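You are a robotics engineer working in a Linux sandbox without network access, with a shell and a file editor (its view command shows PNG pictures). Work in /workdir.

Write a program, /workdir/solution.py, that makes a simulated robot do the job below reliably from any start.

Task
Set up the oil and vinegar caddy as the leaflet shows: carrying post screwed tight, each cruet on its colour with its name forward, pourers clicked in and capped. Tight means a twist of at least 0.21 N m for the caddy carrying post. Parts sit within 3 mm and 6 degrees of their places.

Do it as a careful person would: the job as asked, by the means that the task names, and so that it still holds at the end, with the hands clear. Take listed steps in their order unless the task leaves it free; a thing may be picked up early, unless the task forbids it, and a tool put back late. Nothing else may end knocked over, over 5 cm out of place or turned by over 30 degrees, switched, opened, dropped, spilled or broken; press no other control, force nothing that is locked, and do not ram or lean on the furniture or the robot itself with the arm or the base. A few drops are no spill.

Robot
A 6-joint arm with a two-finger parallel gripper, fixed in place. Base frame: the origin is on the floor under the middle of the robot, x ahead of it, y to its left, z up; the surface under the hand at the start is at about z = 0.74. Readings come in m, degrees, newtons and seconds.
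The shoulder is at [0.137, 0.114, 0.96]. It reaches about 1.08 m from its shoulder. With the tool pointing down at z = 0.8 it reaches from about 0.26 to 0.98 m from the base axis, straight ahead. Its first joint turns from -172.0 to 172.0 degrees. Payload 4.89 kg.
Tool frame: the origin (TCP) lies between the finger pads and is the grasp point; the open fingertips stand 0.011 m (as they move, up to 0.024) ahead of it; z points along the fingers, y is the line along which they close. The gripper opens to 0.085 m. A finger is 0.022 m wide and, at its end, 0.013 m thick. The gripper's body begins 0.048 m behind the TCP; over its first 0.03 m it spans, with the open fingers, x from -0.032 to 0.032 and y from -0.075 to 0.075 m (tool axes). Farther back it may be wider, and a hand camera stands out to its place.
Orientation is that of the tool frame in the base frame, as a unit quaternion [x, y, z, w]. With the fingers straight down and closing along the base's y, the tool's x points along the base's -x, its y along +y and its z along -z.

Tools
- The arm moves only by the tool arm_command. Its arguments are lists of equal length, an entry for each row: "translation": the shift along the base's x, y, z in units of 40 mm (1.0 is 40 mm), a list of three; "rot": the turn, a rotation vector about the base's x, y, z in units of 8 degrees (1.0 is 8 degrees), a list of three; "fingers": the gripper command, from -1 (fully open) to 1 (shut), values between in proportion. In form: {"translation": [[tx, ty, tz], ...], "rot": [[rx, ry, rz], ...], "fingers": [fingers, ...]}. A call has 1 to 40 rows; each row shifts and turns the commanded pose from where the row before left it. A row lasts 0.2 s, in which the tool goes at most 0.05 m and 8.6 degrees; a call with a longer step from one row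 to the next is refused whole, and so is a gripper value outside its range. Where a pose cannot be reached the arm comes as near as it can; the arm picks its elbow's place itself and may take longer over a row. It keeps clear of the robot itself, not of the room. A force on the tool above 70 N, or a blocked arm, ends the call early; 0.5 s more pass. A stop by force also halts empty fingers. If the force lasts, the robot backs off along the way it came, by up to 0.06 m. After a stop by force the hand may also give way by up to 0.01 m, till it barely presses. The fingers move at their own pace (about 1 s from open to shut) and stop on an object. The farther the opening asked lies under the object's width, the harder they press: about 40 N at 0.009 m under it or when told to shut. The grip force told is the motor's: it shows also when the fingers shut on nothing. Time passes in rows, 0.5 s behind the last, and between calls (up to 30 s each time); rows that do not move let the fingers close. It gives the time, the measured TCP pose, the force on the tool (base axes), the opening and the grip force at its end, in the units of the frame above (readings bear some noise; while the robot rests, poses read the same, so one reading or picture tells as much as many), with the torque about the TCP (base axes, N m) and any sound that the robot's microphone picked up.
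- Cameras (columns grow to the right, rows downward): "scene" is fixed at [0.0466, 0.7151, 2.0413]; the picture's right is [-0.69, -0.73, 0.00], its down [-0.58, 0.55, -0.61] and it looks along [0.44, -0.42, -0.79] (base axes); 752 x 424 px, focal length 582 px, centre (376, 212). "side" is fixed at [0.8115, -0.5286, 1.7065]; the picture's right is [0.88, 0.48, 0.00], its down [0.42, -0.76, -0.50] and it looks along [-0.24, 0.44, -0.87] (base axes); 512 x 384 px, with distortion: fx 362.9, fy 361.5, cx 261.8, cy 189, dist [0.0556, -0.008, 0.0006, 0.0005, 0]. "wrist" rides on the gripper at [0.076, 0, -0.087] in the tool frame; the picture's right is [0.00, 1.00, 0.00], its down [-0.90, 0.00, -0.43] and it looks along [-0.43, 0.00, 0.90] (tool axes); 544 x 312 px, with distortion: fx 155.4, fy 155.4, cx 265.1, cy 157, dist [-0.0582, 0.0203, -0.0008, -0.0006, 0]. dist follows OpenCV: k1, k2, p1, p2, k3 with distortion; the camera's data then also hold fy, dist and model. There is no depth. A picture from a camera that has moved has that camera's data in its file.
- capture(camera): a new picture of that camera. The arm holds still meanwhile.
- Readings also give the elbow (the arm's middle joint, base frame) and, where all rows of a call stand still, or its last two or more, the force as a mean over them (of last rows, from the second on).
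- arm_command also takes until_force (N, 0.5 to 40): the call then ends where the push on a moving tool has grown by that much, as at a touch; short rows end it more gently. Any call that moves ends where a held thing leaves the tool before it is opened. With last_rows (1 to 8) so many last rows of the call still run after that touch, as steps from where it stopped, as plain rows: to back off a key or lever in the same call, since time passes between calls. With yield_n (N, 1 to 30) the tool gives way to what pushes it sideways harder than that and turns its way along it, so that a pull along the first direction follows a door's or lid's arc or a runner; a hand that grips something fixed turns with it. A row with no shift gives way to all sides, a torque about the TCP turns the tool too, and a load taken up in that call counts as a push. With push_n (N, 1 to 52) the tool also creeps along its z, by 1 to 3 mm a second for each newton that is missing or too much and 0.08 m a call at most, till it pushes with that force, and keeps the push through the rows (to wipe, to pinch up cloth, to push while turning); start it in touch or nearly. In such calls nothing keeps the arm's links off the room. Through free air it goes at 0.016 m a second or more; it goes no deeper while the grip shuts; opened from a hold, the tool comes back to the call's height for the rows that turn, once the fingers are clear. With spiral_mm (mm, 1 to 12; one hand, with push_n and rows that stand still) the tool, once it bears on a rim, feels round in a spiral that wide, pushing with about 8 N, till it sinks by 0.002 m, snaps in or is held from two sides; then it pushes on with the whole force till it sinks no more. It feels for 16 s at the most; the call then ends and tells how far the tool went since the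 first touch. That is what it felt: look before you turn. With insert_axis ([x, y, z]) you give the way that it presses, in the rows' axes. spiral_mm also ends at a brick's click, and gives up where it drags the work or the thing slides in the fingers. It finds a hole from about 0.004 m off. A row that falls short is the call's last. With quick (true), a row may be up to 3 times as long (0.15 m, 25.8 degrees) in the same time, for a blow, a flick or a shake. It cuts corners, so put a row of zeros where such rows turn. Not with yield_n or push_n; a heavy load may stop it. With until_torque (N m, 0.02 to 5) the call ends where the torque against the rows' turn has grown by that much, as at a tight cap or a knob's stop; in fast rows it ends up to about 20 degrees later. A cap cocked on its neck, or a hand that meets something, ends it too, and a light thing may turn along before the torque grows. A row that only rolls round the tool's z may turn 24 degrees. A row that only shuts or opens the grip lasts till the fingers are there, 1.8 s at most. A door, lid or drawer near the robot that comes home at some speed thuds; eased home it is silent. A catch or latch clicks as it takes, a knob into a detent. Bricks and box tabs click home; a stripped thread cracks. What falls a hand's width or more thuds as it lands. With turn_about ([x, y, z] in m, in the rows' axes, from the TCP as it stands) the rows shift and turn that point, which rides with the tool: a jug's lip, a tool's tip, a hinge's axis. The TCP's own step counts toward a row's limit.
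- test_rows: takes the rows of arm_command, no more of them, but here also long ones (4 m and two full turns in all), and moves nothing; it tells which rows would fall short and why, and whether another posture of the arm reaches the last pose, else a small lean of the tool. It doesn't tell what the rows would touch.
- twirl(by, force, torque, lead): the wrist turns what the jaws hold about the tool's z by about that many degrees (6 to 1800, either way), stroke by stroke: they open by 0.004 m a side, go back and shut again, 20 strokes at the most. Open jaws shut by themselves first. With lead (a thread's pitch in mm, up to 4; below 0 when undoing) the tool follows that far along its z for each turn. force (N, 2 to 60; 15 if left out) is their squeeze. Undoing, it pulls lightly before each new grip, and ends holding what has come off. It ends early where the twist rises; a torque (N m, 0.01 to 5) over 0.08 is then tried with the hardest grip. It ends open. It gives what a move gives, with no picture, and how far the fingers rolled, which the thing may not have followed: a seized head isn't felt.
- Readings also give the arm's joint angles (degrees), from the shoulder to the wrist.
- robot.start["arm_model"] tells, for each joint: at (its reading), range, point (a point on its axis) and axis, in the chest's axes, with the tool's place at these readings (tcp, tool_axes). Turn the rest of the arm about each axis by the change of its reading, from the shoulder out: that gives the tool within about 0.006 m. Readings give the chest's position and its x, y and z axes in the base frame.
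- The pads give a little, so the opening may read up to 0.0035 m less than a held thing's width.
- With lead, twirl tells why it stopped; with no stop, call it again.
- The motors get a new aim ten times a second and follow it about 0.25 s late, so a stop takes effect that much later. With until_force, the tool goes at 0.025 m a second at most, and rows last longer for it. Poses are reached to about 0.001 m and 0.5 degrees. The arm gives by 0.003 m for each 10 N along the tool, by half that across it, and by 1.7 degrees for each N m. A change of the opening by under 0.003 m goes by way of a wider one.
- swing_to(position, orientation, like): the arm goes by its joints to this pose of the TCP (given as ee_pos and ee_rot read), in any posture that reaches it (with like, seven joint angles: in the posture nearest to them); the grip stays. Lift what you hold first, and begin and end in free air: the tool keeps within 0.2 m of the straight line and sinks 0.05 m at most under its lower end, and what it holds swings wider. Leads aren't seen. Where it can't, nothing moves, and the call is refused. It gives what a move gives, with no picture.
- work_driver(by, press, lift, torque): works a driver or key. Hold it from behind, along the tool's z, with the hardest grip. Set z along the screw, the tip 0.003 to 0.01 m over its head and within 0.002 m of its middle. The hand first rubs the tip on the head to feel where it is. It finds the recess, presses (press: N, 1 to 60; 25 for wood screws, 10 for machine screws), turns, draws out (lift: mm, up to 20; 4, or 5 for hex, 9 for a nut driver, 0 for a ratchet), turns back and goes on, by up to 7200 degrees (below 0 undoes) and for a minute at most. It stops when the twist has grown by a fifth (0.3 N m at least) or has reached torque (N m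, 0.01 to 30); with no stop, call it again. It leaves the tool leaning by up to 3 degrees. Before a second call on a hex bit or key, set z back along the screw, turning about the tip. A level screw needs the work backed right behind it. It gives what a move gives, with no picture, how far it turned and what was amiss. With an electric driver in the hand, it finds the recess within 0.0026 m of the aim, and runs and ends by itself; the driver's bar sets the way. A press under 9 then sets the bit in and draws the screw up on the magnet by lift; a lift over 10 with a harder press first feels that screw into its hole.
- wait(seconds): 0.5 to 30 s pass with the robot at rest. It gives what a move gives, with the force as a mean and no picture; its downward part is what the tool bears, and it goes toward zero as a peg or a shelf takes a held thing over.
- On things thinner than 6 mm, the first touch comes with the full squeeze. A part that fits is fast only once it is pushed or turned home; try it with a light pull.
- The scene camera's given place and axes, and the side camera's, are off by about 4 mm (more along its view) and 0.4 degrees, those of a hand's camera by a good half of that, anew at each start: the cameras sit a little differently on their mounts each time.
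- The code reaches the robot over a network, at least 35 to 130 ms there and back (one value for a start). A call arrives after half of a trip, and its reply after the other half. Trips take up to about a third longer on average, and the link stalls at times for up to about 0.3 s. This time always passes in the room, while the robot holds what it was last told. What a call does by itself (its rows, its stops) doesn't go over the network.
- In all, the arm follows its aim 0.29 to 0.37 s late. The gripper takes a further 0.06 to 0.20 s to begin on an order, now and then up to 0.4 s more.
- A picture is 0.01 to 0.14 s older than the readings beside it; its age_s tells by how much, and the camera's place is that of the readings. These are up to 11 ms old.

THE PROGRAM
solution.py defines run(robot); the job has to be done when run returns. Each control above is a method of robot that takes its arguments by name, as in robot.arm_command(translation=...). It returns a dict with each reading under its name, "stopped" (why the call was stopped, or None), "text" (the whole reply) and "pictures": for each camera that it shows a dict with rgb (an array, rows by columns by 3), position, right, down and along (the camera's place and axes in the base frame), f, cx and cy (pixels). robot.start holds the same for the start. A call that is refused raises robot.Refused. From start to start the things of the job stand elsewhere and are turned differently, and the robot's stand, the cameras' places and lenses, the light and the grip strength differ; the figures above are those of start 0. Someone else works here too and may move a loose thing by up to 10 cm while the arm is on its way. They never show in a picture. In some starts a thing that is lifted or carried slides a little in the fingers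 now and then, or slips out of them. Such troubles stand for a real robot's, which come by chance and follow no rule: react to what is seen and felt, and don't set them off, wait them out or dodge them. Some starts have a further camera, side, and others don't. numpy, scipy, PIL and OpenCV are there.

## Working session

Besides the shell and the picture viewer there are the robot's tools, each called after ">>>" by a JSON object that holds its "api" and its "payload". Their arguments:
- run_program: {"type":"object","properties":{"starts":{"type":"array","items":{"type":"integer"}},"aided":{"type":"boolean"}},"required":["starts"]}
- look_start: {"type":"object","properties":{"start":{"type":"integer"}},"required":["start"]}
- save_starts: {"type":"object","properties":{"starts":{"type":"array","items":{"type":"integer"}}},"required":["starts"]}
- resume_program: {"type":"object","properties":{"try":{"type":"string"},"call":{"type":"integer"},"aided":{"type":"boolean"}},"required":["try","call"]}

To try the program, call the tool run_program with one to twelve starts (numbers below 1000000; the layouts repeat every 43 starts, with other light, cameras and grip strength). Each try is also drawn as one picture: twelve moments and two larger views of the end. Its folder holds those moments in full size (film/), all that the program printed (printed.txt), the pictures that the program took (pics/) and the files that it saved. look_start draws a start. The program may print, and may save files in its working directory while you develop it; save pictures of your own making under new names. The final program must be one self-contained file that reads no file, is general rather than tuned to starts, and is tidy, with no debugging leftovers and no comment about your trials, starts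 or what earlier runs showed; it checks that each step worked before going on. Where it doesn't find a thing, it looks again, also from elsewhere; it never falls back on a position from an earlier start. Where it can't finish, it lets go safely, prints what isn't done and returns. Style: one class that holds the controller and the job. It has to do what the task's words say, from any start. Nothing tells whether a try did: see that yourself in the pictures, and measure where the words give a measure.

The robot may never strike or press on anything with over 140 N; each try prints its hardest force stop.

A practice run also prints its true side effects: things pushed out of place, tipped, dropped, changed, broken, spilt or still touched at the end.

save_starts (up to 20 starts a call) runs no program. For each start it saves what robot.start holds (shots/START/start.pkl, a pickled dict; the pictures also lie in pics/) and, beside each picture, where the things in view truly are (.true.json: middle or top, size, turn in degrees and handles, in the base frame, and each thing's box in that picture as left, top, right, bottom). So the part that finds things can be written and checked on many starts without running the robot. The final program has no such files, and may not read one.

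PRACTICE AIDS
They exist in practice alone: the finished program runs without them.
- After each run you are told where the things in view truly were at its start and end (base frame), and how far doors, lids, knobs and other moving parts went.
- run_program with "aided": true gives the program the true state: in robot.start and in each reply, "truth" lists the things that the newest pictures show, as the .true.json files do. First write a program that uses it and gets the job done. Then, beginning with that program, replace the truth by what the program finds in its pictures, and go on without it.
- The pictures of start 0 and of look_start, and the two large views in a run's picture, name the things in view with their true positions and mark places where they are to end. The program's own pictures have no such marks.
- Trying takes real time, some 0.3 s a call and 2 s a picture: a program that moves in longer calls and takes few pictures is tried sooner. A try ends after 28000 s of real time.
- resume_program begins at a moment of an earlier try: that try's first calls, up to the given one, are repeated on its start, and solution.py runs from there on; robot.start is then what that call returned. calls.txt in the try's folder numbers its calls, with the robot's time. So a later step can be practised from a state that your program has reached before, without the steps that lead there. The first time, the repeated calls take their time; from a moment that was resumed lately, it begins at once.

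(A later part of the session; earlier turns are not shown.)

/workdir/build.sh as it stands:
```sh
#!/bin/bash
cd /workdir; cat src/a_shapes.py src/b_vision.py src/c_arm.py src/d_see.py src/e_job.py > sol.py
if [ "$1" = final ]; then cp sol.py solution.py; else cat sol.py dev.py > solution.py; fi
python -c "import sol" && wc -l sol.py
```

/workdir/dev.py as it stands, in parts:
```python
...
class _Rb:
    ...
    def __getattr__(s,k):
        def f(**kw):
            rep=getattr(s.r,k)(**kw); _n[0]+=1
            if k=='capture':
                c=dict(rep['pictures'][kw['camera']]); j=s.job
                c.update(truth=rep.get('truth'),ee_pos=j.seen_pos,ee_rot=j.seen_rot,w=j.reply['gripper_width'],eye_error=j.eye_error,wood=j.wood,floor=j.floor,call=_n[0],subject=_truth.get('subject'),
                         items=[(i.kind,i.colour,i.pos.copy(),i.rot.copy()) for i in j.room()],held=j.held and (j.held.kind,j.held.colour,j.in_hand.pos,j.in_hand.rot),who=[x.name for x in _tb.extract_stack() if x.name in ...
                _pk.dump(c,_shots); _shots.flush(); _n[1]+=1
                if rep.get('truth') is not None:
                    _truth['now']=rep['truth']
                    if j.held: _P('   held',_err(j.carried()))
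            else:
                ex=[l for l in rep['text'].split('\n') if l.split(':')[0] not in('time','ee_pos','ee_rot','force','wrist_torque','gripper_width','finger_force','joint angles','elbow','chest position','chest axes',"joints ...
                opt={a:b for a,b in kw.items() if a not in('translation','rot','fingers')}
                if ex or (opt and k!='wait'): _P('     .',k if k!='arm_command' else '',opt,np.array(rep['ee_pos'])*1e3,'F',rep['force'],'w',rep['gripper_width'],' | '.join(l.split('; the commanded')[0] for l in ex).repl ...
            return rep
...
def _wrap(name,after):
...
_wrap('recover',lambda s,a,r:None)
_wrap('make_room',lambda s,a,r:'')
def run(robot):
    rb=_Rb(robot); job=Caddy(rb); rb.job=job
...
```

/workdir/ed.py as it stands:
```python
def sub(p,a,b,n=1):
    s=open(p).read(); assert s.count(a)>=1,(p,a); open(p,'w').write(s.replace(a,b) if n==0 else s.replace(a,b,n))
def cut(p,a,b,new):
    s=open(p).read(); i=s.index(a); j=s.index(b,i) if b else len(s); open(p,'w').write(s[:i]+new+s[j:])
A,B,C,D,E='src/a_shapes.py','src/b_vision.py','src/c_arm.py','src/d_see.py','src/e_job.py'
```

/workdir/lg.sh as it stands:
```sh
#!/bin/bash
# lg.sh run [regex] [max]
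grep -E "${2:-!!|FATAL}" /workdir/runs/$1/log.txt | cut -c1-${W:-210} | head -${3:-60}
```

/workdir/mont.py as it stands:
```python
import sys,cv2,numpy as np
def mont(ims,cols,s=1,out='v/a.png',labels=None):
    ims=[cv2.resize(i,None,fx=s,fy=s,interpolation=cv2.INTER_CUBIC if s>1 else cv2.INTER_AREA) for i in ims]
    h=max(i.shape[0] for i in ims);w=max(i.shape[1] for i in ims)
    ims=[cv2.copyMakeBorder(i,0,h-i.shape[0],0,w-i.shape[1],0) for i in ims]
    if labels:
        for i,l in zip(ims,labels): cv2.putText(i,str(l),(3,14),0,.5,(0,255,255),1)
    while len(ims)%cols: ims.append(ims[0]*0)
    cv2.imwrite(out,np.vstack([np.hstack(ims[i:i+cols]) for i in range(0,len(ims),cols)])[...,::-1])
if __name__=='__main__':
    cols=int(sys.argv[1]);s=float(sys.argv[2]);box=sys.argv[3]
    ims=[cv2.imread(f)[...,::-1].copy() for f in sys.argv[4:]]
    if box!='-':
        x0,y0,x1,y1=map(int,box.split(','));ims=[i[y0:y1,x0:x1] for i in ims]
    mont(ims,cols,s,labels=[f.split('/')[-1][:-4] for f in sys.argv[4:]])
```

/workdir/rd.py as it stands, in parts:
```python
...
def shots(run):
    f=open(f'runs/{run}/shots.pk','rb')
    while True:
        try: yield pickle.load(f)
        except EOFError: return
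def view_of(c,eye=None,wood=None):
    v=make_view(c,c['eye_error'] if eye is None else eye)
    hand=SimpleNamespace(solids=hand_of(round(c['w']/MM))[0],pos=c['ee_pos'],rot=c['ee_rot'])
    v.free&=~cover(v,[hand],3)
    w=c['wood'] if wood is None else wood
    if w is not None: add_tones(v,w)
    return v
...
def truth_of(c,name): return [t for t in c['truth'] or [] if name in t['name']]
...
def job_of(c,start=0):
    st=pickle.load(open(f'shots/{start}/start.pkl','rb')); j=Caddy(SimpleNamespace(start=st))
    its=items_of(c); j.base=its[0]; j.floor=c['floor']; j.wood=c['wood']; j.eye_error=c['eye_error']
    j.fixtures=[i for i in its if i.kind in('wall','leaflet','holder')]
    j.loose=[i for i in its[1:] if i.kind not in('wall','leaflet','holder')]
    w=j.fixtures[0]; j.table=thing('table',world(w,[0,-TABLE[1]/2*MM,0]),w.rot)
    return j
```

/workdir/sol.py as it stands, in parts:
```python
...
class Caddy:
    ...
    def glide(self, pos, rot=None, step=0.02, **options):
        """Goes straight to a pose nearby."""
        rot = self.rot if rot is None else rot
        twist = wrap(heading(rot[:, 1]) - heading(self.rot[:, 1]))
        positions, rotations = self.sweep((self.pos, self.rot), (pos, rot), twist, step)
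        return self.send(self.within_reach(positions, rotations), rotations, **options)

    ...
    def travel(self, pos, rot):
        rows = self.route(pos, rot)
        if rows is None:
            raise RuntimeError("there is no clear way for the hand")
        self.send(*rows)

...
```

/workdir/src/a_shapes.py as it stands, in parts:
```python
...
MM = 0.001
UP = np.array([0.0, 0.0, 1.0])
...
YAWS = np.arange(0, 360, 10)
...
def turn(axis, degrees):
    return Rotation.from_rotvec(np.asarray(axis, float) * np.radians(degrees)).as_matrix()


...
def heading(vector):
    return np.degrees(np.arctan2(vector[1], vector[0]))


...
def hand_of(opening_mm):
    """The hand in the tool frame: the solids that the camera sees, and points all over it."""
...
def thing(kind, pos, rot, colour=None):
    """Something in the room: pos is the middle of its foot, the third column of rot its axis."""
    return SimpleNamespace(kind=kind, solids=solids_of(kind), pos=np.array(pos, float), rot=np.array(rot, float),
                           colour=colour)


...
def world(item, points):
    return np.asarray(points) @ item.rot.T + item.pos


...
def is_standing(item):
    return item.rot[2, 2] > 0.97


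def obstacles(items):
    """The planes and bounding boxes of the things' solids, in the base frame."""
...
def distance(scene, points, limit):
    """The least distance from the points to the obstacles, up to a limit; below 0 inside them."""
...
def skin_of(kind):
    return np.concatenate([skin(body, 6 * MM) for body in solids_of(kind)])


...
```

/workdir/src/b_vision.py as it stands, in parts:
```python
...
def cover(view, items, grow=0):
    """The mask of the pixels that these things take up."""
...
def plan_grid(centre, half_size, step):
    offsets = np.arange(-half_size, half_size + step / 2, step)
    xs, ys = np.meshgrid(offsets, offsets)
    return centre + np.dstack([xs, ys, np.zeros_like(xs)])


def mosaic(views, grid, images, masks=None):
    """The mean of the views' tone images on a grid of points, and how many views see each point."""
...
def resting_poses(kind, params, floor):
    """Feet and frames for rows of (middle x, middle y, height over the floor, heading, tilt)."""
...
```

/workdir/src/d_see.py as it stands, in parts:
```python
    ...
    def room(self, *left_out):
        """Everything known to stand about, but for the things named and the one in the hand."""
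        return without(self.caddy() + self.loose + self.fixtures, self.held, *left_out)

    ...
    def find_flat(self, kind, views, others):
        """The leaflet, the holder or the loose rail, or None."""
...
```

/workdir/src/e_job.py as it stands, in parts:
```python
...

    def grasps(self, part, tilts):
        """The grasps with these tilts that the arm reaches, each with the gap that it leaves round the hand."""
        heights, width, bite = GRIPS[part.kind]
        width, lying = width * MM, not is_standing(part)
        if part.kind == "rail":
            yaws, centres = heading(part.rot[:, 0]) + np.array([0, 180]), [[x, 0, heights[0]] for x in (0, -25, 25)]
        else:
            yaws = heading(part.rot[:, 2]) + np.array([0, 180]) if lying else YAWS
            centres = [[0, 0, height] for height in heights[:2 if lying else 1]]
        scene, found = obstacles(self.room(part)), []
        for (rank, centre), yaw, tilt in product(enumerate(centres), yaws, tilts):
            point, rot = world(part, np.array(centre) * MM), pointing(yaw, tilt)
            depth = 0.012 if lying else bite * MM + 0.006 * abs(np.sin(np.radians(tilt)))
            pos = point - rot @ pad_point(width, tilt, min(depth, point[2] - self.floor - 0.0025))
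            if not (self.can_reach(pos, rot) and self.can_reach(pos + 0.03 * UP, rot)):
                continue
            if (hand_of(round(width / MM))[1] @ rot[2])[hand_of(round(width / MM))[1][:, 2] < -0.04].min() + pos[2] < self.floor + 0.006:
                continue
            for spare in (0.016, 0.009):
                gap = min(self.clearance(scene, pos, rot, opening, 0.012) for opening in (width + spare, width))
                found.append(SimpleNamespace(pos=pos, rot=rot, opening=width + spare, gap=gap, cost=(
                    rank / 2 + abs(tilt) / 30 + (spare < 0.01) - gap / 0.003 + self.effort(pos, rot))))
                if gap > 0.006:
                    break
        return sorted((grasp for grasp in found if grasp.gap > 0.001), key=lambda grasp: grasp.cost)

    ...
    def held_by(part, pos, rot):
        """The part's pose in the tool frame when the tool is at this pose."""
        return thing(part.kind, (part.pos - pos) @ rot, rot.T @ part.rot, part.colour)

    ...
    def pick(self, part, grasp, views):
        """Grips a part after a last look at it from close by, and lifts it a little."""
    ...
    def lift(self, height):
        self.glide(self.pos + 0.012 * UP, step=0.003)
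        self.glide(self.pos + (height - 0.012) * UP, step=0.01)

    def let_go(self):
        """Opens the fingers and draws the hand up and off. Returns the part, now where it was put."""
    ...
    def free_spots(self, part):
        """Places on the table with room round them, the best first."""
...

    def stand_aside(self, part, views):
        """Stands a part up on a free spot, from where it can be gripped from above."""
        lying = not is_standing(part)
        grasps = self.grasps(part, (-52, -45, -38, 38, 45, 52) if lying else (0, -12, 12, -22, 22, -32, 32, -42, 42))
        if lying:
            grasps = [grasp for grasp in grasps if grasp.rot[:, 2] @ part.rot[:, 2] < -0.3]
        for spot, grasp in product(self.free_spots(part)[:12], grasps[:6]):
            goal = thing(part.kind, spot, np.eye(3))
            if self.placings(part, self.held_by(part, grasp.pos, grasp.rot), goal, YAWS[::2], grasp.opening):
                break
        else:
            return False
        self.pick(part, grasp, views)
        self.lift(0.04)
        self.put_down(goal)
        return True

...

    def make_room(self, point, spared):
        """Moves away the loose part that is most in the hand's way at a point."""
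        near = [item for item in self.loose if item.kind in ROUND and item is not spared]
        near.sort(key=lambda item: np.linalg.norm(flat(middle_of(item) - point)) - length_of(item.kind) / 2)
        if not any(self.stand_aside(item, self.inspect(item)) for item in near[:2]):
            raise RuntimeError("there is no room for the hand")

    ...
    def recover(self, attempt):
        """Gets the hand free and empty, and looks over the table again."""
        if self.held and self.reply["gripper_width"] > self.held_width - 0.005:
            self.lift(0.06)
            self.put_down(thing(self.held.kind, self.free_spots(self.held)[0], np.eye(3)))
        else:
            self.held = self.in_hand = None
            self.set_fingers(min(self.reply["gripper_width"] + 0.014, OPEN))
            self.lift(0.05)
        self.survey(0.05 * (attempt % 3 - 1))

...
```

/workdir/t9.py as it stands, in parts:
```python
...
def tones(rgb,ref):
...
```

```bash
cd /workdir && python - <<'E'
from ed import *
sub(E,'''    def grasps(self, part, tilts):
        """The grasps with these tilts that the arm reaches, each with the gap that it leaves round the hand."""
''','''    def grasps(self, part, tilts, *left_out):
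        """The grasps with these tilts that the arm reaches and that leave a gap round the hand, the best first."""
''')
sub(E,'scene, found = obstacles(self.room(part)), []\n        for (rank','scene, found = obstacles(self.room(part, *left_out)), []\n        hand = hand_of(round(width / MM))[1]\n        for (rank')
sub(E,'''            if (hand_of(round(width / MM))[1] @ rot[2])[hand_of(round(width / MM))[1][:, 2] < -0.04].min() + pos[2] < self.floor + 0.006:
''','''            if (hand[hand[:, 2] < -0.04] @ rot[2]).min() + pos[2] < self.floor + 0.006:
''')
cut(E,'    def stand_aside(self','    def make_room','''    def erecting_grasps(self, part, *left_out):
        """Grasps of a lying part that point toward its foot, so that the hand can stand it up."""
        return [grasp for grasp in self.grasps(part, (-52, -45, -38, 38, 45, 52), *left_out)
                if grasp.rot[:, 2] @ part.rot[:, 2] < -0.3]

    def moves_aside(self, part):
        """Grasps and goals that stand a part on a free spot, or else lay it there so that it can be stood up."""
        spots, slants = self.free_spots(part)[:12], (0, -12, 12, -22, 22, -32, 32, -42, 42)
        grasps = self.grasps(part, slants) if is_standing(part) else self.erecting_grasps(part)
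        for spot, grasp in product(spots, grasps[:6]):
            yield grasp, thing(part.kind, spot, np.eye(3)), YAWS
        grasps = [] if is_standing(part) else self.grasps(part, slants)[:8]
        for spot, angle in product(spots if grasps else [], (180, 135, 225, 90, 270)):
            feet, rots = resting_poses(part.kind, np.array([[*spot[:2], 0, heading(spot) + angle, 88]]), self.floor)
            goal = thing(part.kind, feet[0], rots[0])
            gap = distance(obstacles(self.room(part)), world(goal, skin_of(part.kind)), 0.02)
            if gap > 0.015 and self.erecting_grasps(goal, part):
                goal.rot = goal.rot @ turn(UP, heading(part.rot[2]) - heading(goal.rot[2]))
                yield from ((grasp, goal, [0]) for grasp in grasps)

    def stand_aside(self, part, views):
        """Moves a part to a free spot. Returns whether there was a way."""
        for grasp, goal, turns in self.moves_aside(part):
            if self.placings(part, self.held_by(part, grasp.pos, grasp.rot), goal, turns[::2], grasp.opening):
                self.pick(part, grasp, views)
                self.lift(0.04)
                self.put_down(goal, turns)
                return True
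        return False

    def put_down(self, goal, turns):
        """Sets the held part down at a goal, turned by one of these angles."""
        placings = self.placings(self.held, self.in_hand, goal, turns, self.held_width + 0.014)
        if not placings:
            raise RuntimeError(f"there is no room to put the {goal.kind} down")
        pos, rot = placings[0].pos, placings[0].rot
        self.travel(pos + 0.03 * UP, rot)
        self.glide(pos + 0.018 * UP, rot, 0.002)
        if not self.glide(pos - 0.012 * UP, rot, 0.001, until_force=2):
            raise RuntimeError(f"the {goal.kind} didn't reach the table")
        part = self.let_go()
        part.pos[2] = goal.pos[2]
        if is_standing(goal):
            part.rot = turn(UP, heading(part.rot[:, 0]))

''')
sub(E,'''            self.put_down(thing(self.held.kind, self.free_spots(self.held)[0], np.eye(3)))''','''            self.put_down(thing(self.held.kind, self.held.pos, self.held.rot), [0])''')
sub('dev.py',"_wrap('make_room',lambda s,a,r:'')","_wrap('make_room',lambda s,a,r:'')\n_wrap('stand_aside',lambda s,a,r:f'{a[0].kind} {r}')")
sub('dev.py',"if ex or (opt and k!='wait'):","if ex or (opt and k!='wait' and opt!={'until_force':6}):")
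sub('dev.py',".replace('the force on the tool changed by as much as was asked','touch')",".replace('the force on the tool changed by as much as was asked','touch').replace('the tool went since the first touch','went').replace('stopped in row 3: it sank and bears again, or is held from two sides','sank')")
E
./build.sh; cat > t19.py <<'E'
from rd import *
import time
c=[c for c in shots('017_start4') if 'inspect' in c['who']][-1]
j=job_of(c,4); p=[x for x in j.loose if x.kind=='post'][0]
t=time.time()
for g,goal,turns in j.moves_aside(p):
    P=j.placings(p,j.held_by(p,g.pos,g.rot),goal,turns[::2],g.opening)
    print(g.rot[:,2],goal.pos,goal.rot[:,2],len(P),time.time()-t)
    if P: print(P[0].pos,P[0].rot[:,2]); break
E
python t19.py
```

```text
1526 sol.py
[ 0. -0. -1.] [ 0.83 -0.45  0.75] [-0.88  0.47  0.03] 0 0.3753979206085205
[-0.21  0.03 -0.98] [ 0.83 -0.45  0.75] [-0.88  0.47  0.03] 0 0.37944841384887695
[ 0.21 -0.03 -0.98] [ 0.83 -0.45  0.75] [-0.88  0.47  0.03] 0 0.38329267501831055
[ 0. -0. -1.] [ 0.83 -0.45  0.75] [-0.88  0.47  0.03] 0 0.38724184036254883
[ 0.37 -0.05 -0.93] [ 0.83 -0.45  0.75] [-0.88  0.47  0.03] 0 0.3911147117614746
[-0.  0. -1.] [ 0.83 -0.45  0.75] [-0.88  0.47  0.03] 1 0.39711618423461914
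[ 0.73 -0.39  0.77] [ 0.02 -0.01 -1.  ]
```

```bash
cd /workdir && python - <<'E'
from ed import *
sub(E,'heading(part.rot[2]) - heading(goal.rot[2])','heading(goal.rot[2]) - heading(part.rot[2])')
E
./build.sh
```

```text
1526 sol.py
```

>>> {"api": "run_program", "payload": {"starts": [0,1,2,4,16,25], "aided": true}}

```text
start 0: the program ran to its end; ended at 1400 s after 662 calls; force stops 0; side effects: none; picture: runs/018_start0/film.png
truly, at the start (base frame, m): cruet caddy base middle [0.544, 0.123, 0.776], turned 89.0 degrees; black caddy pillar middle [0.587, -0.096, 0.76], turned -129.0 degrees; black caddy pillar middle [0.818, -0.177, 0.76], turned -151.0 degrees; caddy guard rail middle [0.734, 0.207, 0.757], turned -91.0 degrees; green cruet middle [0.728, 0.55, 0.801], turned -105.0 degrees; white dust cap middle [0.529, -0.128, 0.754], turned -2.0 degrees; yellow cruet middle [0.545, 0.456, 0.801], turned 4.0 degrees; white dust cap middle [0.91, -0.321, 0.754], turned -85.0 degrees; blue cruet middle [0.647, 0.506, 0.801], turned 22.0 degrees; white dust cap middle [0.511, -0.248, 0.754], turned -173.0 degrees; red cruet middle [0.658, 0.349, 0.801], turned -5.0 degrees; white dust cap middle [0.689, -0.021, 0.754], turned 61.0 degrees; caddy carrying post middle [0.774, -0.234, 0.804], turned 161.0 degrees; steel pourer middle [0.569, -0.347, 0.764], turned -150.0 degrees; steel pourer middle [0.882, -0.232, 0.764], turned 109.0 degrees; steel pourer middle [0.65, -0.341, 0.764], turned -171.0 degrees
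truly, at the end (base frame, m): cruet caddy base middle [0.544, 0.123, 0.776], turned 89.0 degrees; black caddy pillar middle [0.542, -0.045, 0.782], turned -111.0 degrees; black caddy pillar middle [0.546, 0.291, 0.782], turned -52.0 degrees; caddy guard rail middle [0.544, 0.123, 0.798], turned 89.0 degrees; green cruet middle [0.541, -0.003, 0.823], turned 91.0 degrees; white dust cap middle [0.529, -0.128, 0.754], turned -2.0 degrees; yellow cruet middle [0.543, 0.064, 0.823], turned 89.0 degrees; white dust cap middle [0.91, -0.321, 0.754], turned -85.0 degrees; blue cruet middle [0.547, 0.184, 0.823], turned 89.0 degrees; white dust cap middle [0.511, -0.248, 0.754], turned -173.0 degrees; red cruet middle [0.548, 0.251, 0.823], turned 90.0 degrees; white dust cap middle [0.689, -0.021, 0.754], turned 61.0 degrees; caddy carrying post middle [0.544, 0.123, 0.866], turned 132.0 degrees; steel pourer middle [0.569, -0.347, 0.764], turned -150.0 degrees; steel pourer middle [0.882, -0.232, 0.764], turned 109.0 degrees; steel pourer middle [0.54, -0.003, 0.895], turned -82.0 degrees
Trouble: there is no room to grip the pourer.
Trouble: there is no room to grip the pourer.
Trouble: there is no room to grip the pourer.
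not done

start 1: the program ran to its end; ended at 1270 s after 539 calls; force stops 0; side effects: none; picture: runs/018_start1/film.png
truly, at the start (base frame, m): cruet caddy base middle [0.69, 0.105, 0.776], turned -91.0 degrees; black caddy pillar middle [0.634, -0.137, 0.76], turned -120.0 degrees; black caddy pillar middle [0.762, 0.092, 0.76], turned 111.0 degrees; caddy guard rail middle [0.836, 0.09, 0.757], turned -90.0 degrees; green cruet middle [0.787, 0.32, 0.801], turned 148.0 degrees; white dust cap middle [0.767, -0.022, 0.754], turned 174.0 degrees; yellow cruet middle [0.6, 0.161, 0.801], turned 150.0 degrees; white dust cap middle [0.659, -0.227, 0.754], turned 32.0 degrees; blue cruet middle [0.84, 0.403, 0.801], turned -105.0 degrees; white dust cap middle [0.583, -0.126, 0.754], turned -179.0 degrees; red cruet middle [0.684, 0.42, 0.801], turned -128.0 degrees; white dust cap middle [0.714, -0.387, 0.754], turned -176.0 degrees; caddy carrying post middle [0.695, -0.153, 0.804], turned 138.0 degrees; steel pourer middle [0.97, -0.194, 0.764], turned 103.0 degrees; steel pourer middle [0.731, -0.437, 0.764], turned -61.0 degrees; steel pourer middle [0.643, -0.325, 0.764], turned -175.0 degrees
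truly, at the end (base frame, m): cruet caddy base middle [0.687, 0.104, 0.776], turned -91.0 degrees; black caddy pillar middle [0.685, -0.064, 0.782], turned -170.0 degrees; black caddy pillar middle [0.689, 0.272, 0.782], turned 120.0 degrees; caddy guard rail middle [0.688, 0.103, 0.798], turned -91.0 degrees; green cruet middle [0.69, 0.232, 0.823], turned -91.0 degrees; white dust cap middle [0.767, -0.022, 0.754], turned 174.0 degrees; yellow cruet middle [0.688, 0.162, 0.823], turned -92.0 degrees; white dust cap middle [0.659, -0.227, 0.754], turned 32.0 degrees; blue cruet middle [0.688, 0.044, 0.823], turned -90.0 degrees; white dust cap middle [0.583, -0.126, 0.754], turned -179.0 degrees; red cruet middle [0.687, -0.024, 0.823], turned -89.0 degrees; white dust cap middle [0.714, -0.387, 0.754], turned -176.0 degrees; caddy carrying post middle [0.687, 0.104, 0.866], turned 113.0 degrees; steel pourer middle [0.97, -0.194, 0.764], turned 103.0 degrees; steel pourer middle [0.731, -0.437, 0.764], turned -61.0 degrees; steel pourer middle [0.643, -0.325, 0.764], turned -175.0 degrees
Trouble: there is no room to grip the pourer.
Trouble: there is no room to grip the pourer.
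Trouble: there is no room to grip the pourer.
not done

start 2: the program ran to its end; ended at 3093 s after 1145 calls; force stops 0; side effects: none; picture: runs/018_start2/film.png
truly, at the start (base frame, m): cruet caddy base middle [0.433, -0.337, 0.776], turned 46.0 degrees; black caddy pillar middle [0.173, -0.501, 0.76], turned 145.0 degrees; black caddy pillar middle [0.205, -0.794, 0.76], turned -90.0 degrees; caddy guard rail middle [0.556, -0.436, 0.757], turned -131.0 degrees; green cruet middle [0.674, -0.115, 0.801], turned 16.0 degrees; white dust cap middle [0.263, -0.398, 0.754], turned -90.0 degrees; yellow cruet middle [0.906, -0.2, 0.801], turned -63.0 degrees; white dust cap middle [0.231, -0.416, 0.754], turned 125.0 degrees; blue cruet middle [0.597, -0.176, 0.801], turned -140.0 degrees; white dust cap middle [0.397, -0.764, 0.754], turned -18.0 degrees; red cruet middle [0.723, -0.241, 0.801], turned 58.0 degrees; white dust cap middle [0.313, -0.738, 0.754], turned 121.0 degrees; caddy carrying post middle [0.556, -0.433, 0.767], turned 66.0 degrees; steel pourer middle [0.394, -0.493, 0.764], turned 9.0 degrees; steel pourer middle [0.399, -0.252, 0.764], turned -151.0 degrees; steel pourer middle [0.484, -0.756, 0.764], turned -47.0 degrees
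truly, at the end (base frame, m): cruet caddy base middle [0.434, -0.337, 0.776], turned 45.0 degrees; black caddy pillar middle [0.552, -0.217, 0.782], turned -109.0 degrees; black caddy pillar middle [0.316, -0.456, 0.782], turned -164.0 degrees; caddy guard rail middle [0.435, -0.336, 0.798], turned 45.0 degrees; green cruet middle [0.344, -0.427, 0.823], turned 45.0 degrees; white dust cap middle [0.166, -0.534, 0.754], turned 150.0 degrees; yellow cruet middle [0.392, -0.378, 0.823], turned 46.0 degrees; white dust cap middle [0.067, -0.633, 0.754], turned 129.0 degrees; blue cruet middle [0.479, -0.293, 0.823], turned 47.0 degrees; white dust cap middle [0.397, -0.764, 0.754], turned -18.0 degrees; red cruet middle [0.523, -0.246, 0.823], turned 47.0 degrees; white dust cap middle [0.313, -0.738, 0.754], turned 121.0 degrees; caddy carrying post middle [0.434, -0.337, 0.866], turned 75.0 degrees; steel pourer middle [0.392, -0.378, 0.894], turned -56.0 degrees; steel pourer middle [0.344, -0.427, 0.894], turned -134.0 degrees; steel pourer middle [0.432, -0.444, 0.752], turned 54.0 degrees
solution.py:1582: RuntimeWarning: invalid value encountered in arccos
  _wrap('pick',lambda s,a,r:f"{a[0].kind} gap {a[1].gap*1e3:.0f} tilt {np.degrees(np.arccos(-a[1].rot[2,2])):.0f} w {s.held_width*1e3:.1f} F {s.reply['finger_force']} inhand {s.in_hand.pos*1e3}")
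Trouble: the pourer isn't where it was.
Trouble: the pourer can't be gripped from above.
Trouble: the pourer can't be gripped from above.
Trouble: there is no room to put the pourer down.
not done

start 4: the program ran to its end; ended at 1336 s after 553 calls; force stops 0; side effects: none; picture: runs/018_start4/film.png
truly, at the start (base frame, m): cruet caddy base middle [0.513, 0.036, 0.776], turned 82.0 degrees; black caddy pillar middle [0.851, -0.261, 0.76], turned -9.0 degrees; black caddy pillar middle [0.536, -0.302, 0.76], turned 3.0 degrees; caddy guard rail middle [0.662, 0.07, 0.757], turned -86.0 degrees; green cruet middle [0.669, 0.339, 0.801], turned 97.0 degrees; white dust cap middle [0.734, -0.083, 0.754], turned -109.0 degrees; yellow cruet middle [0.525, 0.36, 0.801], turned -106.0 degrees; white dust cap middle [0.454, -0.233, 0.754], turned 61.0 degrees; blue cruet middle [0.603, 0.434, 0.801], turned 54.0 degrees; white dust cap middle [0.463, -0.417, 0.754], turned -106.0 degrees; red cruet middle [0.482, 0.472, 0.801], turned 39.0 degrees; white dust cap middle [0.62, -0.147, 0.754], turned -44.0 degrees; caddy carrying post middle [0.749, -0.438, 0.753], turned -95.0 degrees; steel pourer middle [0.749, 0.017, 0.764], turned 31.0 degrees; steel pourer middle [0.547, -0.21, 0.764], turned 138.0 degrees; steel pourer middle [0.482, -0.282, 0.764], turned 96.0 degrees
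truly, at the end (base frame, m): cruet caddy base middle [0.511, 0.036, 0.776], turned 82.0 degrees; black caddy pillar middle [0.536, 0.202, 0.782], turned 61.0 degrees; black caddy pillar middle [0.487, -0.13, 0.782], turned -18.0 degrees; caddy guard rail middle [0.51, 0.036, 0.798], turned 82.0 degrees; green cruet middle [0.493, -0.09, 0.823], turned 83.0 degrees; white dust cap middle [0.734, -0.083, 0.754], turned -109.0 degrees; yellow cruet middle [0.501, -0.024, 0.823], turned 81.0 degrees; white dust cap middle [0.454, -0.233, 0.754], turned 61.0 degrees; blue cruet middle [0.518, 0.097, 0.823], turned 82.0 degrees; white dust cap middle [0.463, -0.417, 0.754], turned -106.0 degrees; red cruet middle [0.53, 0.162, 0.823], turned 82.0 degrees; white dust cap middle [0.62, -0.147, 0.754], turned -44.0 degrees; caddy carrying post middle [0.511, 0.036, 0.866], turned 85.0 degrees; steel pourer middle [0.749, 0.017, 0.764], turned 31.0 degrees; steel pourer middle [0.547, -0.21, 0.764], turned 138.0 degrees; steel pourer middle [0.482, -0.282, 0.764], turned 96.0 degrees
Trouble: there is no room to grip the pourer.
Trouble: there is no room to grip the pourer.
Trouble: there is no room to grip the pourer.
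not done

start 16: the program ran to its end; ended at 542 s after 275 calls; force stops 0; side effects: none; picture: runs/018_start16/film.png
truly, at the start (base frame, m): cruet caddy base middle [0.768, 0.14, 0.776], turned -95.0 degrees; black caddy pillar middle [0.918, -0.083, 0.76], turned 120.0 degrees; black caddy pillar middle [0.676, -0.173, 0.76], turned -104.0 degrees; caddy guard rail middle [0.886, 0.14, 0.757], turned -90.0 degrees; green cruet middle [0.797, 0.424, 0.801], turned 154.0 degrees; white dust cap middle [0.716, -0.153, 0.754], turned 43.0 degrees; yellow cruet middle [0.696, 0.523, 0.801], turned 91.0 degrees; white dust cap middle [0.945, -0.001, 0.754], turned 110.0 degrees; blue cruet middle [0.766, 0.552, 0.801], turned -39.0 degrees; white dust cap middle [0.673, -0.108, 0.754], turned -35.0 degrees; red cruet middle [0.652, 0.385, 0.801], turned 74.0 degrees; white dust cap middle [0.924, -0.33, 0.754], turned 99.0 degrees; caddy carrying post middle [0.923, -0.243, 0.804], turned -117.0 degrees; steel pourer middle [0.701, -0.37, 0.764], turned -117.0 degrees; steel pourer middle [0.725, -0.166, 0.752], turned 89.0 degrees; steel pourer middle [0.85, -0.356, 0.764], turned 106.0 degrees
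truly, at the end (base frame, m): cruet caddy base middle [0.767, 0.14, 0.776], turned -95.0 degrees; black caddy pillar middle [0.752, -0.028, 0.782], turned -165.0 degrees; black caddy pillar middle [0.782, 0.307, 0.782], turned -98.0 degrees; caddy guard rail middle [0.886, 0.14, 0.757], turned -90.0 degrees; green cruet middle [0.797, 0.424, 0.801], turned 154.0 degrees; white dust cap middle [0.716, -0.153, 0.754], turned 43.0 degrees; yellow cruet middle [0.696, 0.523, 0.801], turned 91.0 degrees; white dust cap middle [0.945, -0.001, 0.754], turned 110.0 degrees; blue cruet middle [0.766, 0.552, 0.801], turned -39.0 degrees; white dust cap middle [0.673, -0.108, 0.754], turned -35.0 degrees; red cruet middle [0.652, 0.385, 0.801], turned 74.0 degrees; white dust cap middle [0.924, -0.33, 0.754], turned 99.0 degrees; caddy carrying post middle [0.923, -0.243, 0.804], turned -117.0 degrees; steel pourer middle [0.701, -0.37, 0.764], turned -117.0 degrees; steel pourer middle [0.725, -0.166, 0.752], turned 89.0 degrees; steel pourer middle [0.85, -0.356, 0.764], turned 106.0 degrees
Trouble: no rail is to be seen.
Trouble: no rail is to be seen.
Trouble: no rail is to be seen.
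not done

start 25: the program ran to its end; ended at 516 s after 254 calls; force stops 0; side effects: none; picture: runs/018_start25/film.png
truly, at the start (base frame, m): cruet caddy base middle [0.629, 0.138, 0.776], turned 85.0 degrees; black caddy pillar middle [0.535, 0.076, 0.76], turned 136.0 degrees; black caddy pillar middle [0.692, -0.383, 0.76], turned 51.0 degrees; caddy guard rail middle [0.751, 0.156, 0.757], turned -86.0 degrees; green cruet middle [0.86, 0.566, 0.801], turned -49.0 degrees; white dust cap middle [0.831, -0.089, 0.754], turned 5.0 degrees; yellow cruet middle [0.581, 0.431, 0.801], turned -123.0 degrees; white dust cap middle [0.898, -0.117, 0.754], turned -10.0 degrees; blue cruet middle [0.722, 0.604, 0.801], turned 166.0 degrees; white dust cap middle [0.798, -0.159, 0.754], turned -15.0 degrees; red cruet middle [0.51, 0.35, 0.801], turned -154.0 degrees; white dust cap middle [0.662, -0.086, 0.754], turned 115.0 degrees; caddy carrying post middle [0.797, -0.347, 0.804], turned 176.0 degrees; steel pourer middle [0.522, 0.125, 0.764], turned -159.0 degrees; steel pourer middle [0.786, -0.226, 0.764], turned 164.0 degrees; steel pourer middle [0.64, -0.142, 0.768], turned -75.0 degrees
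truly, at the end (base frame, m): cruet caddy base middle [0.629, 0.138, 0.776], turned 85.0 degrees; black caddy pillar middle [0.645, 0.305, 0.782], turned -179.0 degrees; black caddy pillar middle [0.614, -0.03, 0.782], turned 86.0 degrees; caddy guard rail middle [0.751, 0.156, 0.757], turned -86.0 degrees; green cruet middle [0.86, 0.566, 0.801], turned -49.0 degrees; white dust cap middle [0.831, -0.089, 0.754], turned 5.0 degrees; yellow cruet middle [0.581, 0.431, 0.801], turned -123.0 degrees; white dust cap middle [0.898, -0.117, 0.754], turned -10.0 degrees; blue cruet middle [0.722, 0.604, 0.801], turned 166.0 degrees; white dust cap middle [0.798, -0.159, 0.754], turned -15.0 degrees; red cruet middle [0.51, 0.35, 0.801], turned -154.0 degrees; white dust cap middle [0.662, -0.086, 0.754], turned 115.0 degrees; caddy carrying post middle [0.797, -0.347, 0.804], turned 176.0 degrees; steel pourer middle [0.522, 0.125, 0.764], turned -159.0 degrees; steel pourer middle [0.786, -0.226, 0.764], turned 164.0 degrees; steel pourer middle [0.64, -0.142, 0.768], turned -75.0 degrees
Trouble: no rail is to be seen.
Trouble: no rail is to be seen.
Trouble: no rail is to be seen.
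not done
```

```bash
cd /workdir; ./lg.sh 018_start0 . 1000 | awk -F'[][|]' '$2>340' | head -22; echo; ./lg.sh 018_start2 . 2000 | grep -n "mount ('cruet', 'red'" ; ./lg.sh 018_start2 . 2000 | sed -n '/mount (.cruet., .red/,$p' | grep -v "held\|until_force" | head -60;  grep -h face_forward runs/018*/log.txt | sed 's/np.float64//g;s/@.*err/ /' | cut -c1-130
```

```text
    pourer@[765.9  -6.4 763.9] t0 L0.72 S0.69 err[-116.1  225.6   -0.1] t0
[344|64] check_seat off [-1.4 -0.   0.7] cruet-green@[539.7  -3.7 822.9] t0 L0.52 S0.93 err[-0.3  0.3 -0.1] t0 dyaw -1.1
[349|66] face_forward (np.float64(-0.7478330706109375), np.True_) cruet-green@[538.6  -3.7 822.9] t0 L0.52 S0.69 err[-1.4  0.3 -0.1] t0 dyaw -0.3
[349|66] mount ('cruet', 'green', -127) t 736.0 cpu 39
[353|68] inspect cruet-yellow@[544.4 455.9 800.9] t0 L0.75 S0.97 err[-0.6 -0.1 -0.1] t0 dyaw -4.0
[359|71] find_name cruet-yellow@[544.4 455.9 800.9] t0 L0.75 S0.97 err[-0.6 -0.1 -0.1] t0 dyaw -3.6
[366|72] pick cruet gap 12 tilt 0 w 24.6 F 39.8 inhand [  0.5   0.  126.4]
[370|73]    held cruet-yellow@[627.1  85.5 969. ] t12 L0.00 S0.00 err[ 0.1 -0.5 -0. ] t12 dyaw -3.8
[374|73]      .  {'until_force': 4} [543.2  64.2 894.3] F [1.1, -0.2, -0.9] w 0.0246 
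[375|73]      .  {'until_force': 4} [542.6  63.9 888.1] F [-1.0, 0.3, 1.1] w 0.0246 stopped in row 10: touch
[378|73] set_in ('cruet', 'yellow', -60) miss -0.2 fast True base@[543.8 123.6 775.9] t0 L0.00 S0.00 err[-0.2  0.6 -0.1] t0 dyaw 0.2
[382|75] check_seat off [-1.3  0.9 -2.1] cruet-yellow@[541.6  64.5 822.9] t0 L0.74 S0.72 err[-0.4  0.5 -0.1] t0 dyaw -2.8
[393|78] pick cruet gap 12 tilt 0 w 24.8 F 39.9 inhand [  1.7   0.  127.3]
[396|78]      .  {'until_force': 3} [541.   62.  889.1] F [0.4, 0.1, 0.4] w 0.0248 stopped in row 8: touch
[403|80] face_forward (np.float64(0.3561887235521226), np.True_) cruet-yellow@[541.5  63.9 822.9] t0 L0.74 S0.66 err[-1.5 -0.1 -0.1] t0 dyaw -0.2
[403|80] mount ('cruet', 'yellow', -60) t 868.9 cpu 46
[407|82] inspect cruet-blue@[646.8 506.4 800.9] t0 L0.65 S0.99 err[-0.2  0.4 -0.1] t0 dyaw -22.0
[410|83] find_name cruet-blue@[646.8 506.4 800.9] t0 L0.65 S0.99 err[-0.2  0.4 -0.1] t0 dyaw -4.1
[417|84] pick cruet gap 12 tilt 0 w 24.7 F 39.5 inhand [ -0.4   0.  126.2]
[421|85]    held cruet-blue@[629.6 157.2 968.9] t12 L0.00 S0.00 err[-0.4  1.2 -0.1] t12 dyaw -4.3
[425|85]      .  {'until_force': 4} [545.5 182.8 894. ] F [-0.1, -0.3, -1.9] w 0.0247 
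[426|85]      .  {'until_force': 4} [545.1 183.7 888.3] F [-0.1, 0.6, -0.1] w 0.0247 stopped in row 10: touch

88:[405|103] mount ('cruet', 'red', 127) t 1023.9 cpu 66
[405|103] mount ('cruet', 'red', 127) t 1023.9 cpu 66
[411|106] inspect pourer@[ 399.8 -252.8  763.6] t0 L0.76 S0.71 err[ 0.8 -0.8 -0.4] t0
[418|107] pick pourer gap 12 tilt 0 w 23.7 F 34.3 inhand [ 0.7  0.  37.3]
[427|108]      .  {'push_n': 15} [ 345.2 -428.4  909. ] F [-2.2, 2.8, 14.4] w 0.0237 
[430|108] set_in ('pourer', 'green', -127) miss 2.1 fast True base@[ 435.6 -336.7  775.6] t0 L0.00 S0.00 err[ 1.6  0.3 -0.4] t0 dyaw 0.2
[434|110] check_seat off [-0.2  0.8  0.6] pourer@[ 345.2 -426.6  893.6] t0 L0.53 S0.72 err[ 1.2  0.4 -0.4] t0
[434|110] mount ('pourer', 'green', -127) t 1088.0 cpu 73
[440|113] inspect pourer@[ 395.1 -494.1  763.6] t0 L0.79 S0.82 err[ 1.1 -1.1 -0.4] t0
[447|114] pick pourer gap 8 tilt 0 w 23.7 F 34.9 inhand [-0.4  0.  38.2]
[456|115]      .  {'push_n': 15} [ 392.4 -379.5  908. ] F [-0.3, 0.8, 13.2] w 0.0237 
[459|115] set_in ('pourer', 'yellow', -60) miss 0.2 fast True base@[ 435.5 -336.7  775.6] t0 L0.00 S0.00 err[ 1.5  0.3 -0.4] t0 dyaw 0.3
[463|117] check_seat off [0.4 1.6 1. ] pourer@[ 393.1 -377.7  893.6] t0 L0.62 S0.62 err[ 1.1  0.3 -0.4] t0
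[463|117] mount ('pourer', 'yellow', -60) t 1153.0 cpu 79
[469|120] inspect pourer@[ 485.  -757.   763.6] t0 L0.81 S0.78 err[ 1.  -1.  -0.4] t0
[476|121] pick pourer gap 12 tilt 12 w 24.0 F 34.7 inhand [ 3.3  0.  37.9]
[484|121] put_down pourer [ 463.5 -484.2  739.6]
[484|121] stand_aside pourer True
[490|124] !! inspect RuntimeError("the pourer isn't where it was")  inspect
[536|145] survey 6 loose, fixtures ['wall', 'leaflet', 'holder'] cpu 106
    pourer@[ 354.4 -531.2  763.6] t0 L0.84 S0.75 err[-77.6 -87.2  11.6] t90
    pourer@[ 433.2 -444.7  752.9] t92 L0.90 S0.55 err[ 1.2 -0.7  0.9] t90
[542|148] inspect pourer@[ 354.3 -531.4  763.6] t0 L0.86 S0.71 err[-77.7 -87.4  11.6] t90
[549|149] pick pourer gap 3 tilt 22 w 23.8 F 34.3 inhand [-10.4   0.   37.4]
[557|149] put_down pourer [ 166.8 -533.3  739.6]
[557|149] stand_aside pourer True
[563|152] inspect pourer@[ 166.9 -534.   763.6] t0 L0.70 S0.85 err[-177.1 -107.  -130.4] t0
[570|153] pick pourer gap 12 tilt nan w 23.9 F 35.1 inhand [-0.8  0.  38.6]
[579|154]      .  {'push_n': 15} [ 479.7 -292.3  908.3] F [-2.8, -1.0, 14.1] w 0.0239 
[582|154] set_in ('pourer', 'blue', 60) miss 0.1 fast True base@[ 435.2 -336.9  775.6] t0 L0.00 S0.00 err[ 1.2  0.1 -0.4] t0 dyaw 0.3
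[586|156] check_seat off [ 0.7 -0.8  1.1] pourer@[ 479.8 -293.3  893.6] t0 L0.71 S0.77 err[87.8 84.7 -0.4] t0
[586|156] mount ('pourer', 'blue', 60) t 1427.7 cpu 118
[592|159] inspect pourer@[ 433.4 -445.3  752.8] t94 L0.85 S0.56 err[ 1.4 -1.3  0.8] t90
[592|159] stand_aside pourer False
[596|161] inspect cap@[ 264.  -398.4  754.1] t0 L0.79 S0.97 err[ 1.  -0.4  0.1] t0
[603|162] pick cap gap 7 tilt 0 w 15.7 F 35.2 inhand [-0.1  0.  32.3]
[611|162] put_down cap [ 166.8 -533.3  739.6]
[611|162] stand_aside cap True
[611|162] make_room 
[617|165] inspect pourer@[ 433.7 -445.5  753.2] t94 L0.80 S0.59 err[ 1.7 -1.5  1.2] t90
[617|165] stand_aside pourer False
[621|167] inspect cap@[ 231.6 -416.8  754.1] t0 L0.64 S0.95 err[ 0.6 -0.8  0.1] t0
[628|168] pick cap gap 12 tilt nan w 15.7 F 35.1 inhand [ 0.5  0.  31.9]
[636|168] put_down cap [  67.8 -632.2  739.6]
[636|168] stand_aside cap True
[636|168] make_room 
[642|171] inspect pourer@[ 433.8 -445.5  753.3] t95 L0.81 S0.56 err[ 1.8 -1.5  1.3] t90
[642|171] stand_aside pourer False
[646|173] inspect cap@[ 166.8 -532.7  754.1] t0 L0.81 S0.88 err[0.8 0.3 0.1] t0
[653|174] pick cap gap 12 tilt 0 w 15.6 F 35.1 inhand [ 0.1  0.  31.4]
[661|174] put_down cap [ 166.8 -533.3  739.6]
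[661|174] stand_aside cap True
[661|174] make_room 
[667|177] inspect pourer@[ 433.6 -445.3  752.8] t94 L0.81 S0.56 err[ 1.6 -1.3  0.8] t90
[667|177] stand_aside pourer False
[671|179] inspect cap@[ 167.3 -533.9  754.1] t0 L0.74 S0.96 err[ 0.3 -0.9  0.1] t0
[678|180] pick cap gap 12 tilt 0 w 15.6 F 34.5 inhand [-0.7  0.  32. ]
[686|180] put_down cap [ 166.8 -533.3  739.6]
[686|180] stand_aside cap True
[686|180] make_room 
[692|183] inspect pourer@[ 433.8 -445.6  753.5] t96 L0.79 S0.57 err[ 1.8 -1.6  1.5] t90
[349|66] face_forward ((-0.7478330706109375), np.True_) cruet-green [-1.4  0.3 -0.1] t0 dyaw -0.3
[403|80] face_forward ((0.3561887235521226), np.True_) cruet-yellow [-1.5 -0.1 -0.1] t0 dyaw -0.2
[454|92] face_forward ((-0.08920821799273426), np.True_) cruet-blue [-0.8 -0.  -0.1] t0 dyaw 0.4
[487|101] face_forward ((0.1308395567563707), np.True_) cruet-red [-1.5  0.3 -0.1] t0 dyaw -0.8
[246|65] face_forward ((0.8715100963974578), np.True_) cruet-green [-1.2  0.9 -0.2] t0 dyaw -0.9
[285|76] face_forward ((-0.0019455062615634233), np.True_) cruet-yellow [-0.7  0.6 -0.2] t0 dyaw 0.9
[333|87] face_forward ((0.7852388411515108), np.True_) cruet-blue [-1.   1.2 -0.2] t0 dyaw -1.9
[364|95] face_forward ((-1.7260928575771857), np.True_) cruet-red [-0.6  0.7 -0.2] t0 dyaw -0.4
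[282|71] face_forward ((0.3173248609833763), np.True_) cruet-green [ 0.6 -0.3 -0.4] t0 dyaw -0.2
[317|81] face_forward ((-1.1740893431496602), np.True_) cruet-yellow [ 0.4 -0.2 -0.4] t0 dyaw 0.5
[367|92] face_forward ((0.5724646583575463), np.True_) cruet-blue [ 1.1 -0.5 -0.4] t0 dyaw -0.2
[405|103] face_forward ((-0.9140193456403267), np.True_) cruet-red [ 1.   0.4 -0.4] t0 dyaw -0.6
[263|72] face_forward ((-0.6741027733497731), np.True_) cruet-green [-0.7 -0.3 -0.3] t0 dyaw -0.8
[316|85] face_forward ((0.8471786464916136), np.True_) cruet-yellow [-1.7 -0.1 -0.3] t0 dyaw -0.2
[347|93] face_forward ((-0.0951916571262359), np.True_) cruet-blue [-0.8 -0.4 -0.3] t0 dyaw -0.2
[378|101] face_forward ((-0.9880760303314844), np.True_) cruet-red [-1.8  0.2 -0.3] t0 dyaw 0.6
```

```bash
cd /workdir && for r in 0 1 4; do ./lg.sh 018_start$r . 2000 | sed -n '/mount (.cruet., .red/,$p' | sed -n 2,9p; done;  ./lg.sh 018_start2 . 2000 | sed -n '/mount (.cruet., .red/,$p' | sed -n 4,6p; grep -h '!!' runs/018_start{0,1,4}/log.txt | cut -c1-150; ./lg.sh 018_start0 . 2000 | sed -n '/inspect cruet-green/,/!!/p' | head -12
```

```text
[493|104] inspect pourer@[ 650.  -341.4  763.9] t0 L0.85 S0.83 err[ 0.  -0.4 -0.1] t0
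[500|105] pick pourer gap 12 tilt 0 w 23.9 F 39.4 inhand [-0.   0.  36.8]
[504|106]    held pourer@[618.4  48.1 981. ] t12 L0.00 S0.00 err[ 0.4  0.1 -0. ] t12
[508|106]      .  {'until_force': 4} [539.9  -2.4 908.1] F [-0.1, 0.0, 0.2] w 0.0239 stopped in row 24: touch
[509|106]      .  {'push_n': 15} [540.7  -3.  907.1] F [-0.6, -1.0, 13.7] w 0.0239 
[512|106] set_in ('pourer', 'green', -127) miss 0.4 fast False base@[543.5 124.1 775.9] t0 L0.00 S0.00 err[-0.5  1.1 -0.1] t0 dyaw 0.1
[516|108] check_seat off [0.7 0.7 1.7] pourer@[539.8  -2.2 893.9] t0 L0.72 S0.73 err[-0.2  0.8 -1.1] t0
[516|108] !! mount RuntimeError('there is no room to grip the pourer')  make_fast
[370|98] inspect pourer@[ 907.1 -294.2  763.8] t0 L0.74 S0.86 err[ -62.9 -100.2   -0.2] t0
[377|99] pick pourer gap 12 tilt 0 w 24.0 F 41.6 inhand [ 0.8  0.  37.2]
[381|100]    held pourer@[765.1 183.4 979.1] t12 L0.00 S0.00 err[-204.9  377.4  215.1] t0
[385|100]      .  {'until_force': 4} [689.3 231.9 908.3] F [-0.8, -0.1, 1.0] w 0.024 stopped in row 23: touch
[386|100]      .  {'push_n': 15} [689.8 232.2 907.6] F [-0.8, -0.4, 13.9] w 0.024 
[389|100] set_in ('pourer', 'green', -127) miss 0.6 fast False base@[688.1 105.5 775.8] t0 L0.00 S0.00 err[ 1.1  1.5 -0.2] t0 dyaw -0.2
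[393|102] check_seat off [-0.2  0.2  2. ] pourer@[688.7 232.5 893.8] t0 L0.56 S0.64 err[-281.3  426.5  129.8] t0
[393|102] !! mount RuntimeError('there is no room to grip the pourer')  make_fast
[384|104] inspect pourer@[ 759.2 -190.6  763.7] t0 L0.85 S0.76 err[  10.2 -207.6   -0.3] t0
[391|105] pick pourer gap 12 tilt 0 w 23.6 F 29.7 inhand [-0.2  0.  37.6]
[395|106]    held pourer@[577.1 -41.4 979.1] t12 L0.00 S0.00 err[ 30.1 168.6 215.1] t0
[399|106]      .  {'until_force': 4} [491.2 -89.6 907.7] F [0.3, 0.4, 1.6] w 0.0236 stopped in row 24: touch
[400|106]      .  {'push_n': 15} [491.6 -89.6 907.5] F [-1.5, -0.1, 14.6] w 0.0236 
[403|106] set_in ('pourer', 'green', -127) miss 0.2 fast False base@[510.8  36.1 775.7] t0 L0.00 S0.00 err[-0.2  0.1 -0.3] t0 dyaw -0.6
[407|108] check_seat off [0.1 0.4 0.3] pourer@[491.6 -89.4 893.7] t0 L0.65 S0.66 err[-55.4 120.6 129.7] t0
[407|108] !! mount RuntimeError('there is no room to grip the pourer')  make_fast
[422|108]    held pourer@[ 433.5 -444.7  980.7] t12 L0.00 S0.00 err[0.5 0.3 1.7] t12
[426|108]      .  {'until_force': 4} [ 344.9 -427.9  909. ] F [0.0, -0.8, 0.6] w 0.0237 heard: snap | stopped in row 22: touch
[427|108]      .  {'push_n': 15} [ 345.2 -428.4  909. ] F [-2.2, 2.8, 14.4] w 0.0237 
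[516|108] !! mount RuntimeError('there is no room to grip the pourer')  make_fast
[566|131] !! mount RuntimeError('there is no room to grip the pourer')  make_fast
[616|154] !! mount RuntimeError('there is no room to grip the pourer')  make_fast
[393|102] !! mount RuntimeError('there is no room to grip the pourer')  make_fast
[443|125] !! mount RuntimeError('there is no room to grip the pourer')  make_fast
[493|148] !! mount RuntimeError('there is no room to grip the pourer')  make_fast
[407|108] !! mount RuntimeError('there is no room to grip the pourer')  make_fast
[457|131] !! mount RuntimeError('there is no room to grip the pourer')  make_fast
[507|154] !! mount RuntimeError('there is no room to grip the pourer')  make_fast
[319|59] inspect cruet-green@[727.2 550.6 800.9] t0 L0.63 S0.85 err[-0.8  0.6 -0.1] t0 dyaw 105.0
[321|60] find_name cruet-green@[727.2 550.6 800.9] t0 L0.63 S0.85 err[-0.8  0.6 -0.1] t0 dyaw -1.0
[328|61] pick cruet gap 12 tilt 0 w 23.9 F 40.3 inhand [  2.2   0.  127.1]
[332|62]    held cruet-green@[628.   46.  966.5] t12 L0.00 S0.00 err[ 0.   0.  -0.5] t12 dyaw -1.4
[336|62]      .  {'until_force': 4} [538.6  -4.5 895.7] F [0.1, -0.7, -0.4] w 0.0239 
[337|62]      .  {'until_force': 4} [538.6  -4.1 888.4] F [0.6, -0.1, 0.9] w 0.0239 stopped in row 10: touch
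[340|62] set_in ('cruet', 'green', -127) miss -0.6 fast True base@[543.5 123.3 775.9] t0 L0.00 S0.00 err[-0.5  0.3 -0.1] t0 dyaw -0.1
[344|64] check_seat off [-1.4 -0.   0.7] cruet-green@[539.7  -3.7 822.9] t0 L0.52 S0.93 err[-0.3  0.3 -0.1] t0 dyaw -1.1
[349|66] face_forward (np.float64(-0.7478330706109375), np.True_) cruet-green@[538.6  -3.7 822.9] t0 L0.52 S0.69 err[-1.4  0.3 -0.1] t0 dyaw -0.3
[349|66] mount ('cruet', 'green', -127) t 736.0 cpu 39
[353|68] inspect cruet-yellow@[544.4 455.9 800.9] t0 L0.75 S0.97 err[-0.6 -0.1 -0.1] t0 dyaw -4.0
[359|71] find_name cruet-yellow@[544.4 455.9 800.9] t0 L0.75 S0.97 err[-0.6 -0.1 -0.1] t0 dyaw -3.6
```

```bash
cd /workdir && rm -f v/a.png && cat > t19.py <<'E'
from rd import *
from mont import mont
ims=[]
for run,st in (('018_start16',16),('018_start25',25)):
    S=[c for i,c in enumerate(shots(run)) if i<31]
    j=job_of(S[30],st); V=[view_of(c) for c in S[9:30]]
    T=truth_of(S[20],'rail') or truth_of(S[19],'rail'); ctr=np.array(T[0]['centre'])+[0,0,.0035]
    grid=plan_grid(ctr,.25,.002)
    masks=[v.free&~cover(v,[j.base],1) for v in V]
    im,seen=mosaic(V,grid,[v.tones['brown'] for v in V],masks); ims.append(np.uint8(np.dstack([im*255]*3)))
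    v=min(V,key=lambda v:np.linalg.norm(v.eye-ctr)); ims.append(v.rgb); ims.append(np.dstack([v.tones[k] for k in('brown','steel','table')]))
    r=j.find_flat('rail',V,[j.base]+j.fixtures[1:]); print(r and (r.pos,r.likeness,r.support),j.wood)
mont(ims,3,.9)
E
python t19.py
```

```text
None [0.18 0.25 5.05]
None [0.23 0.3  4.88]
```

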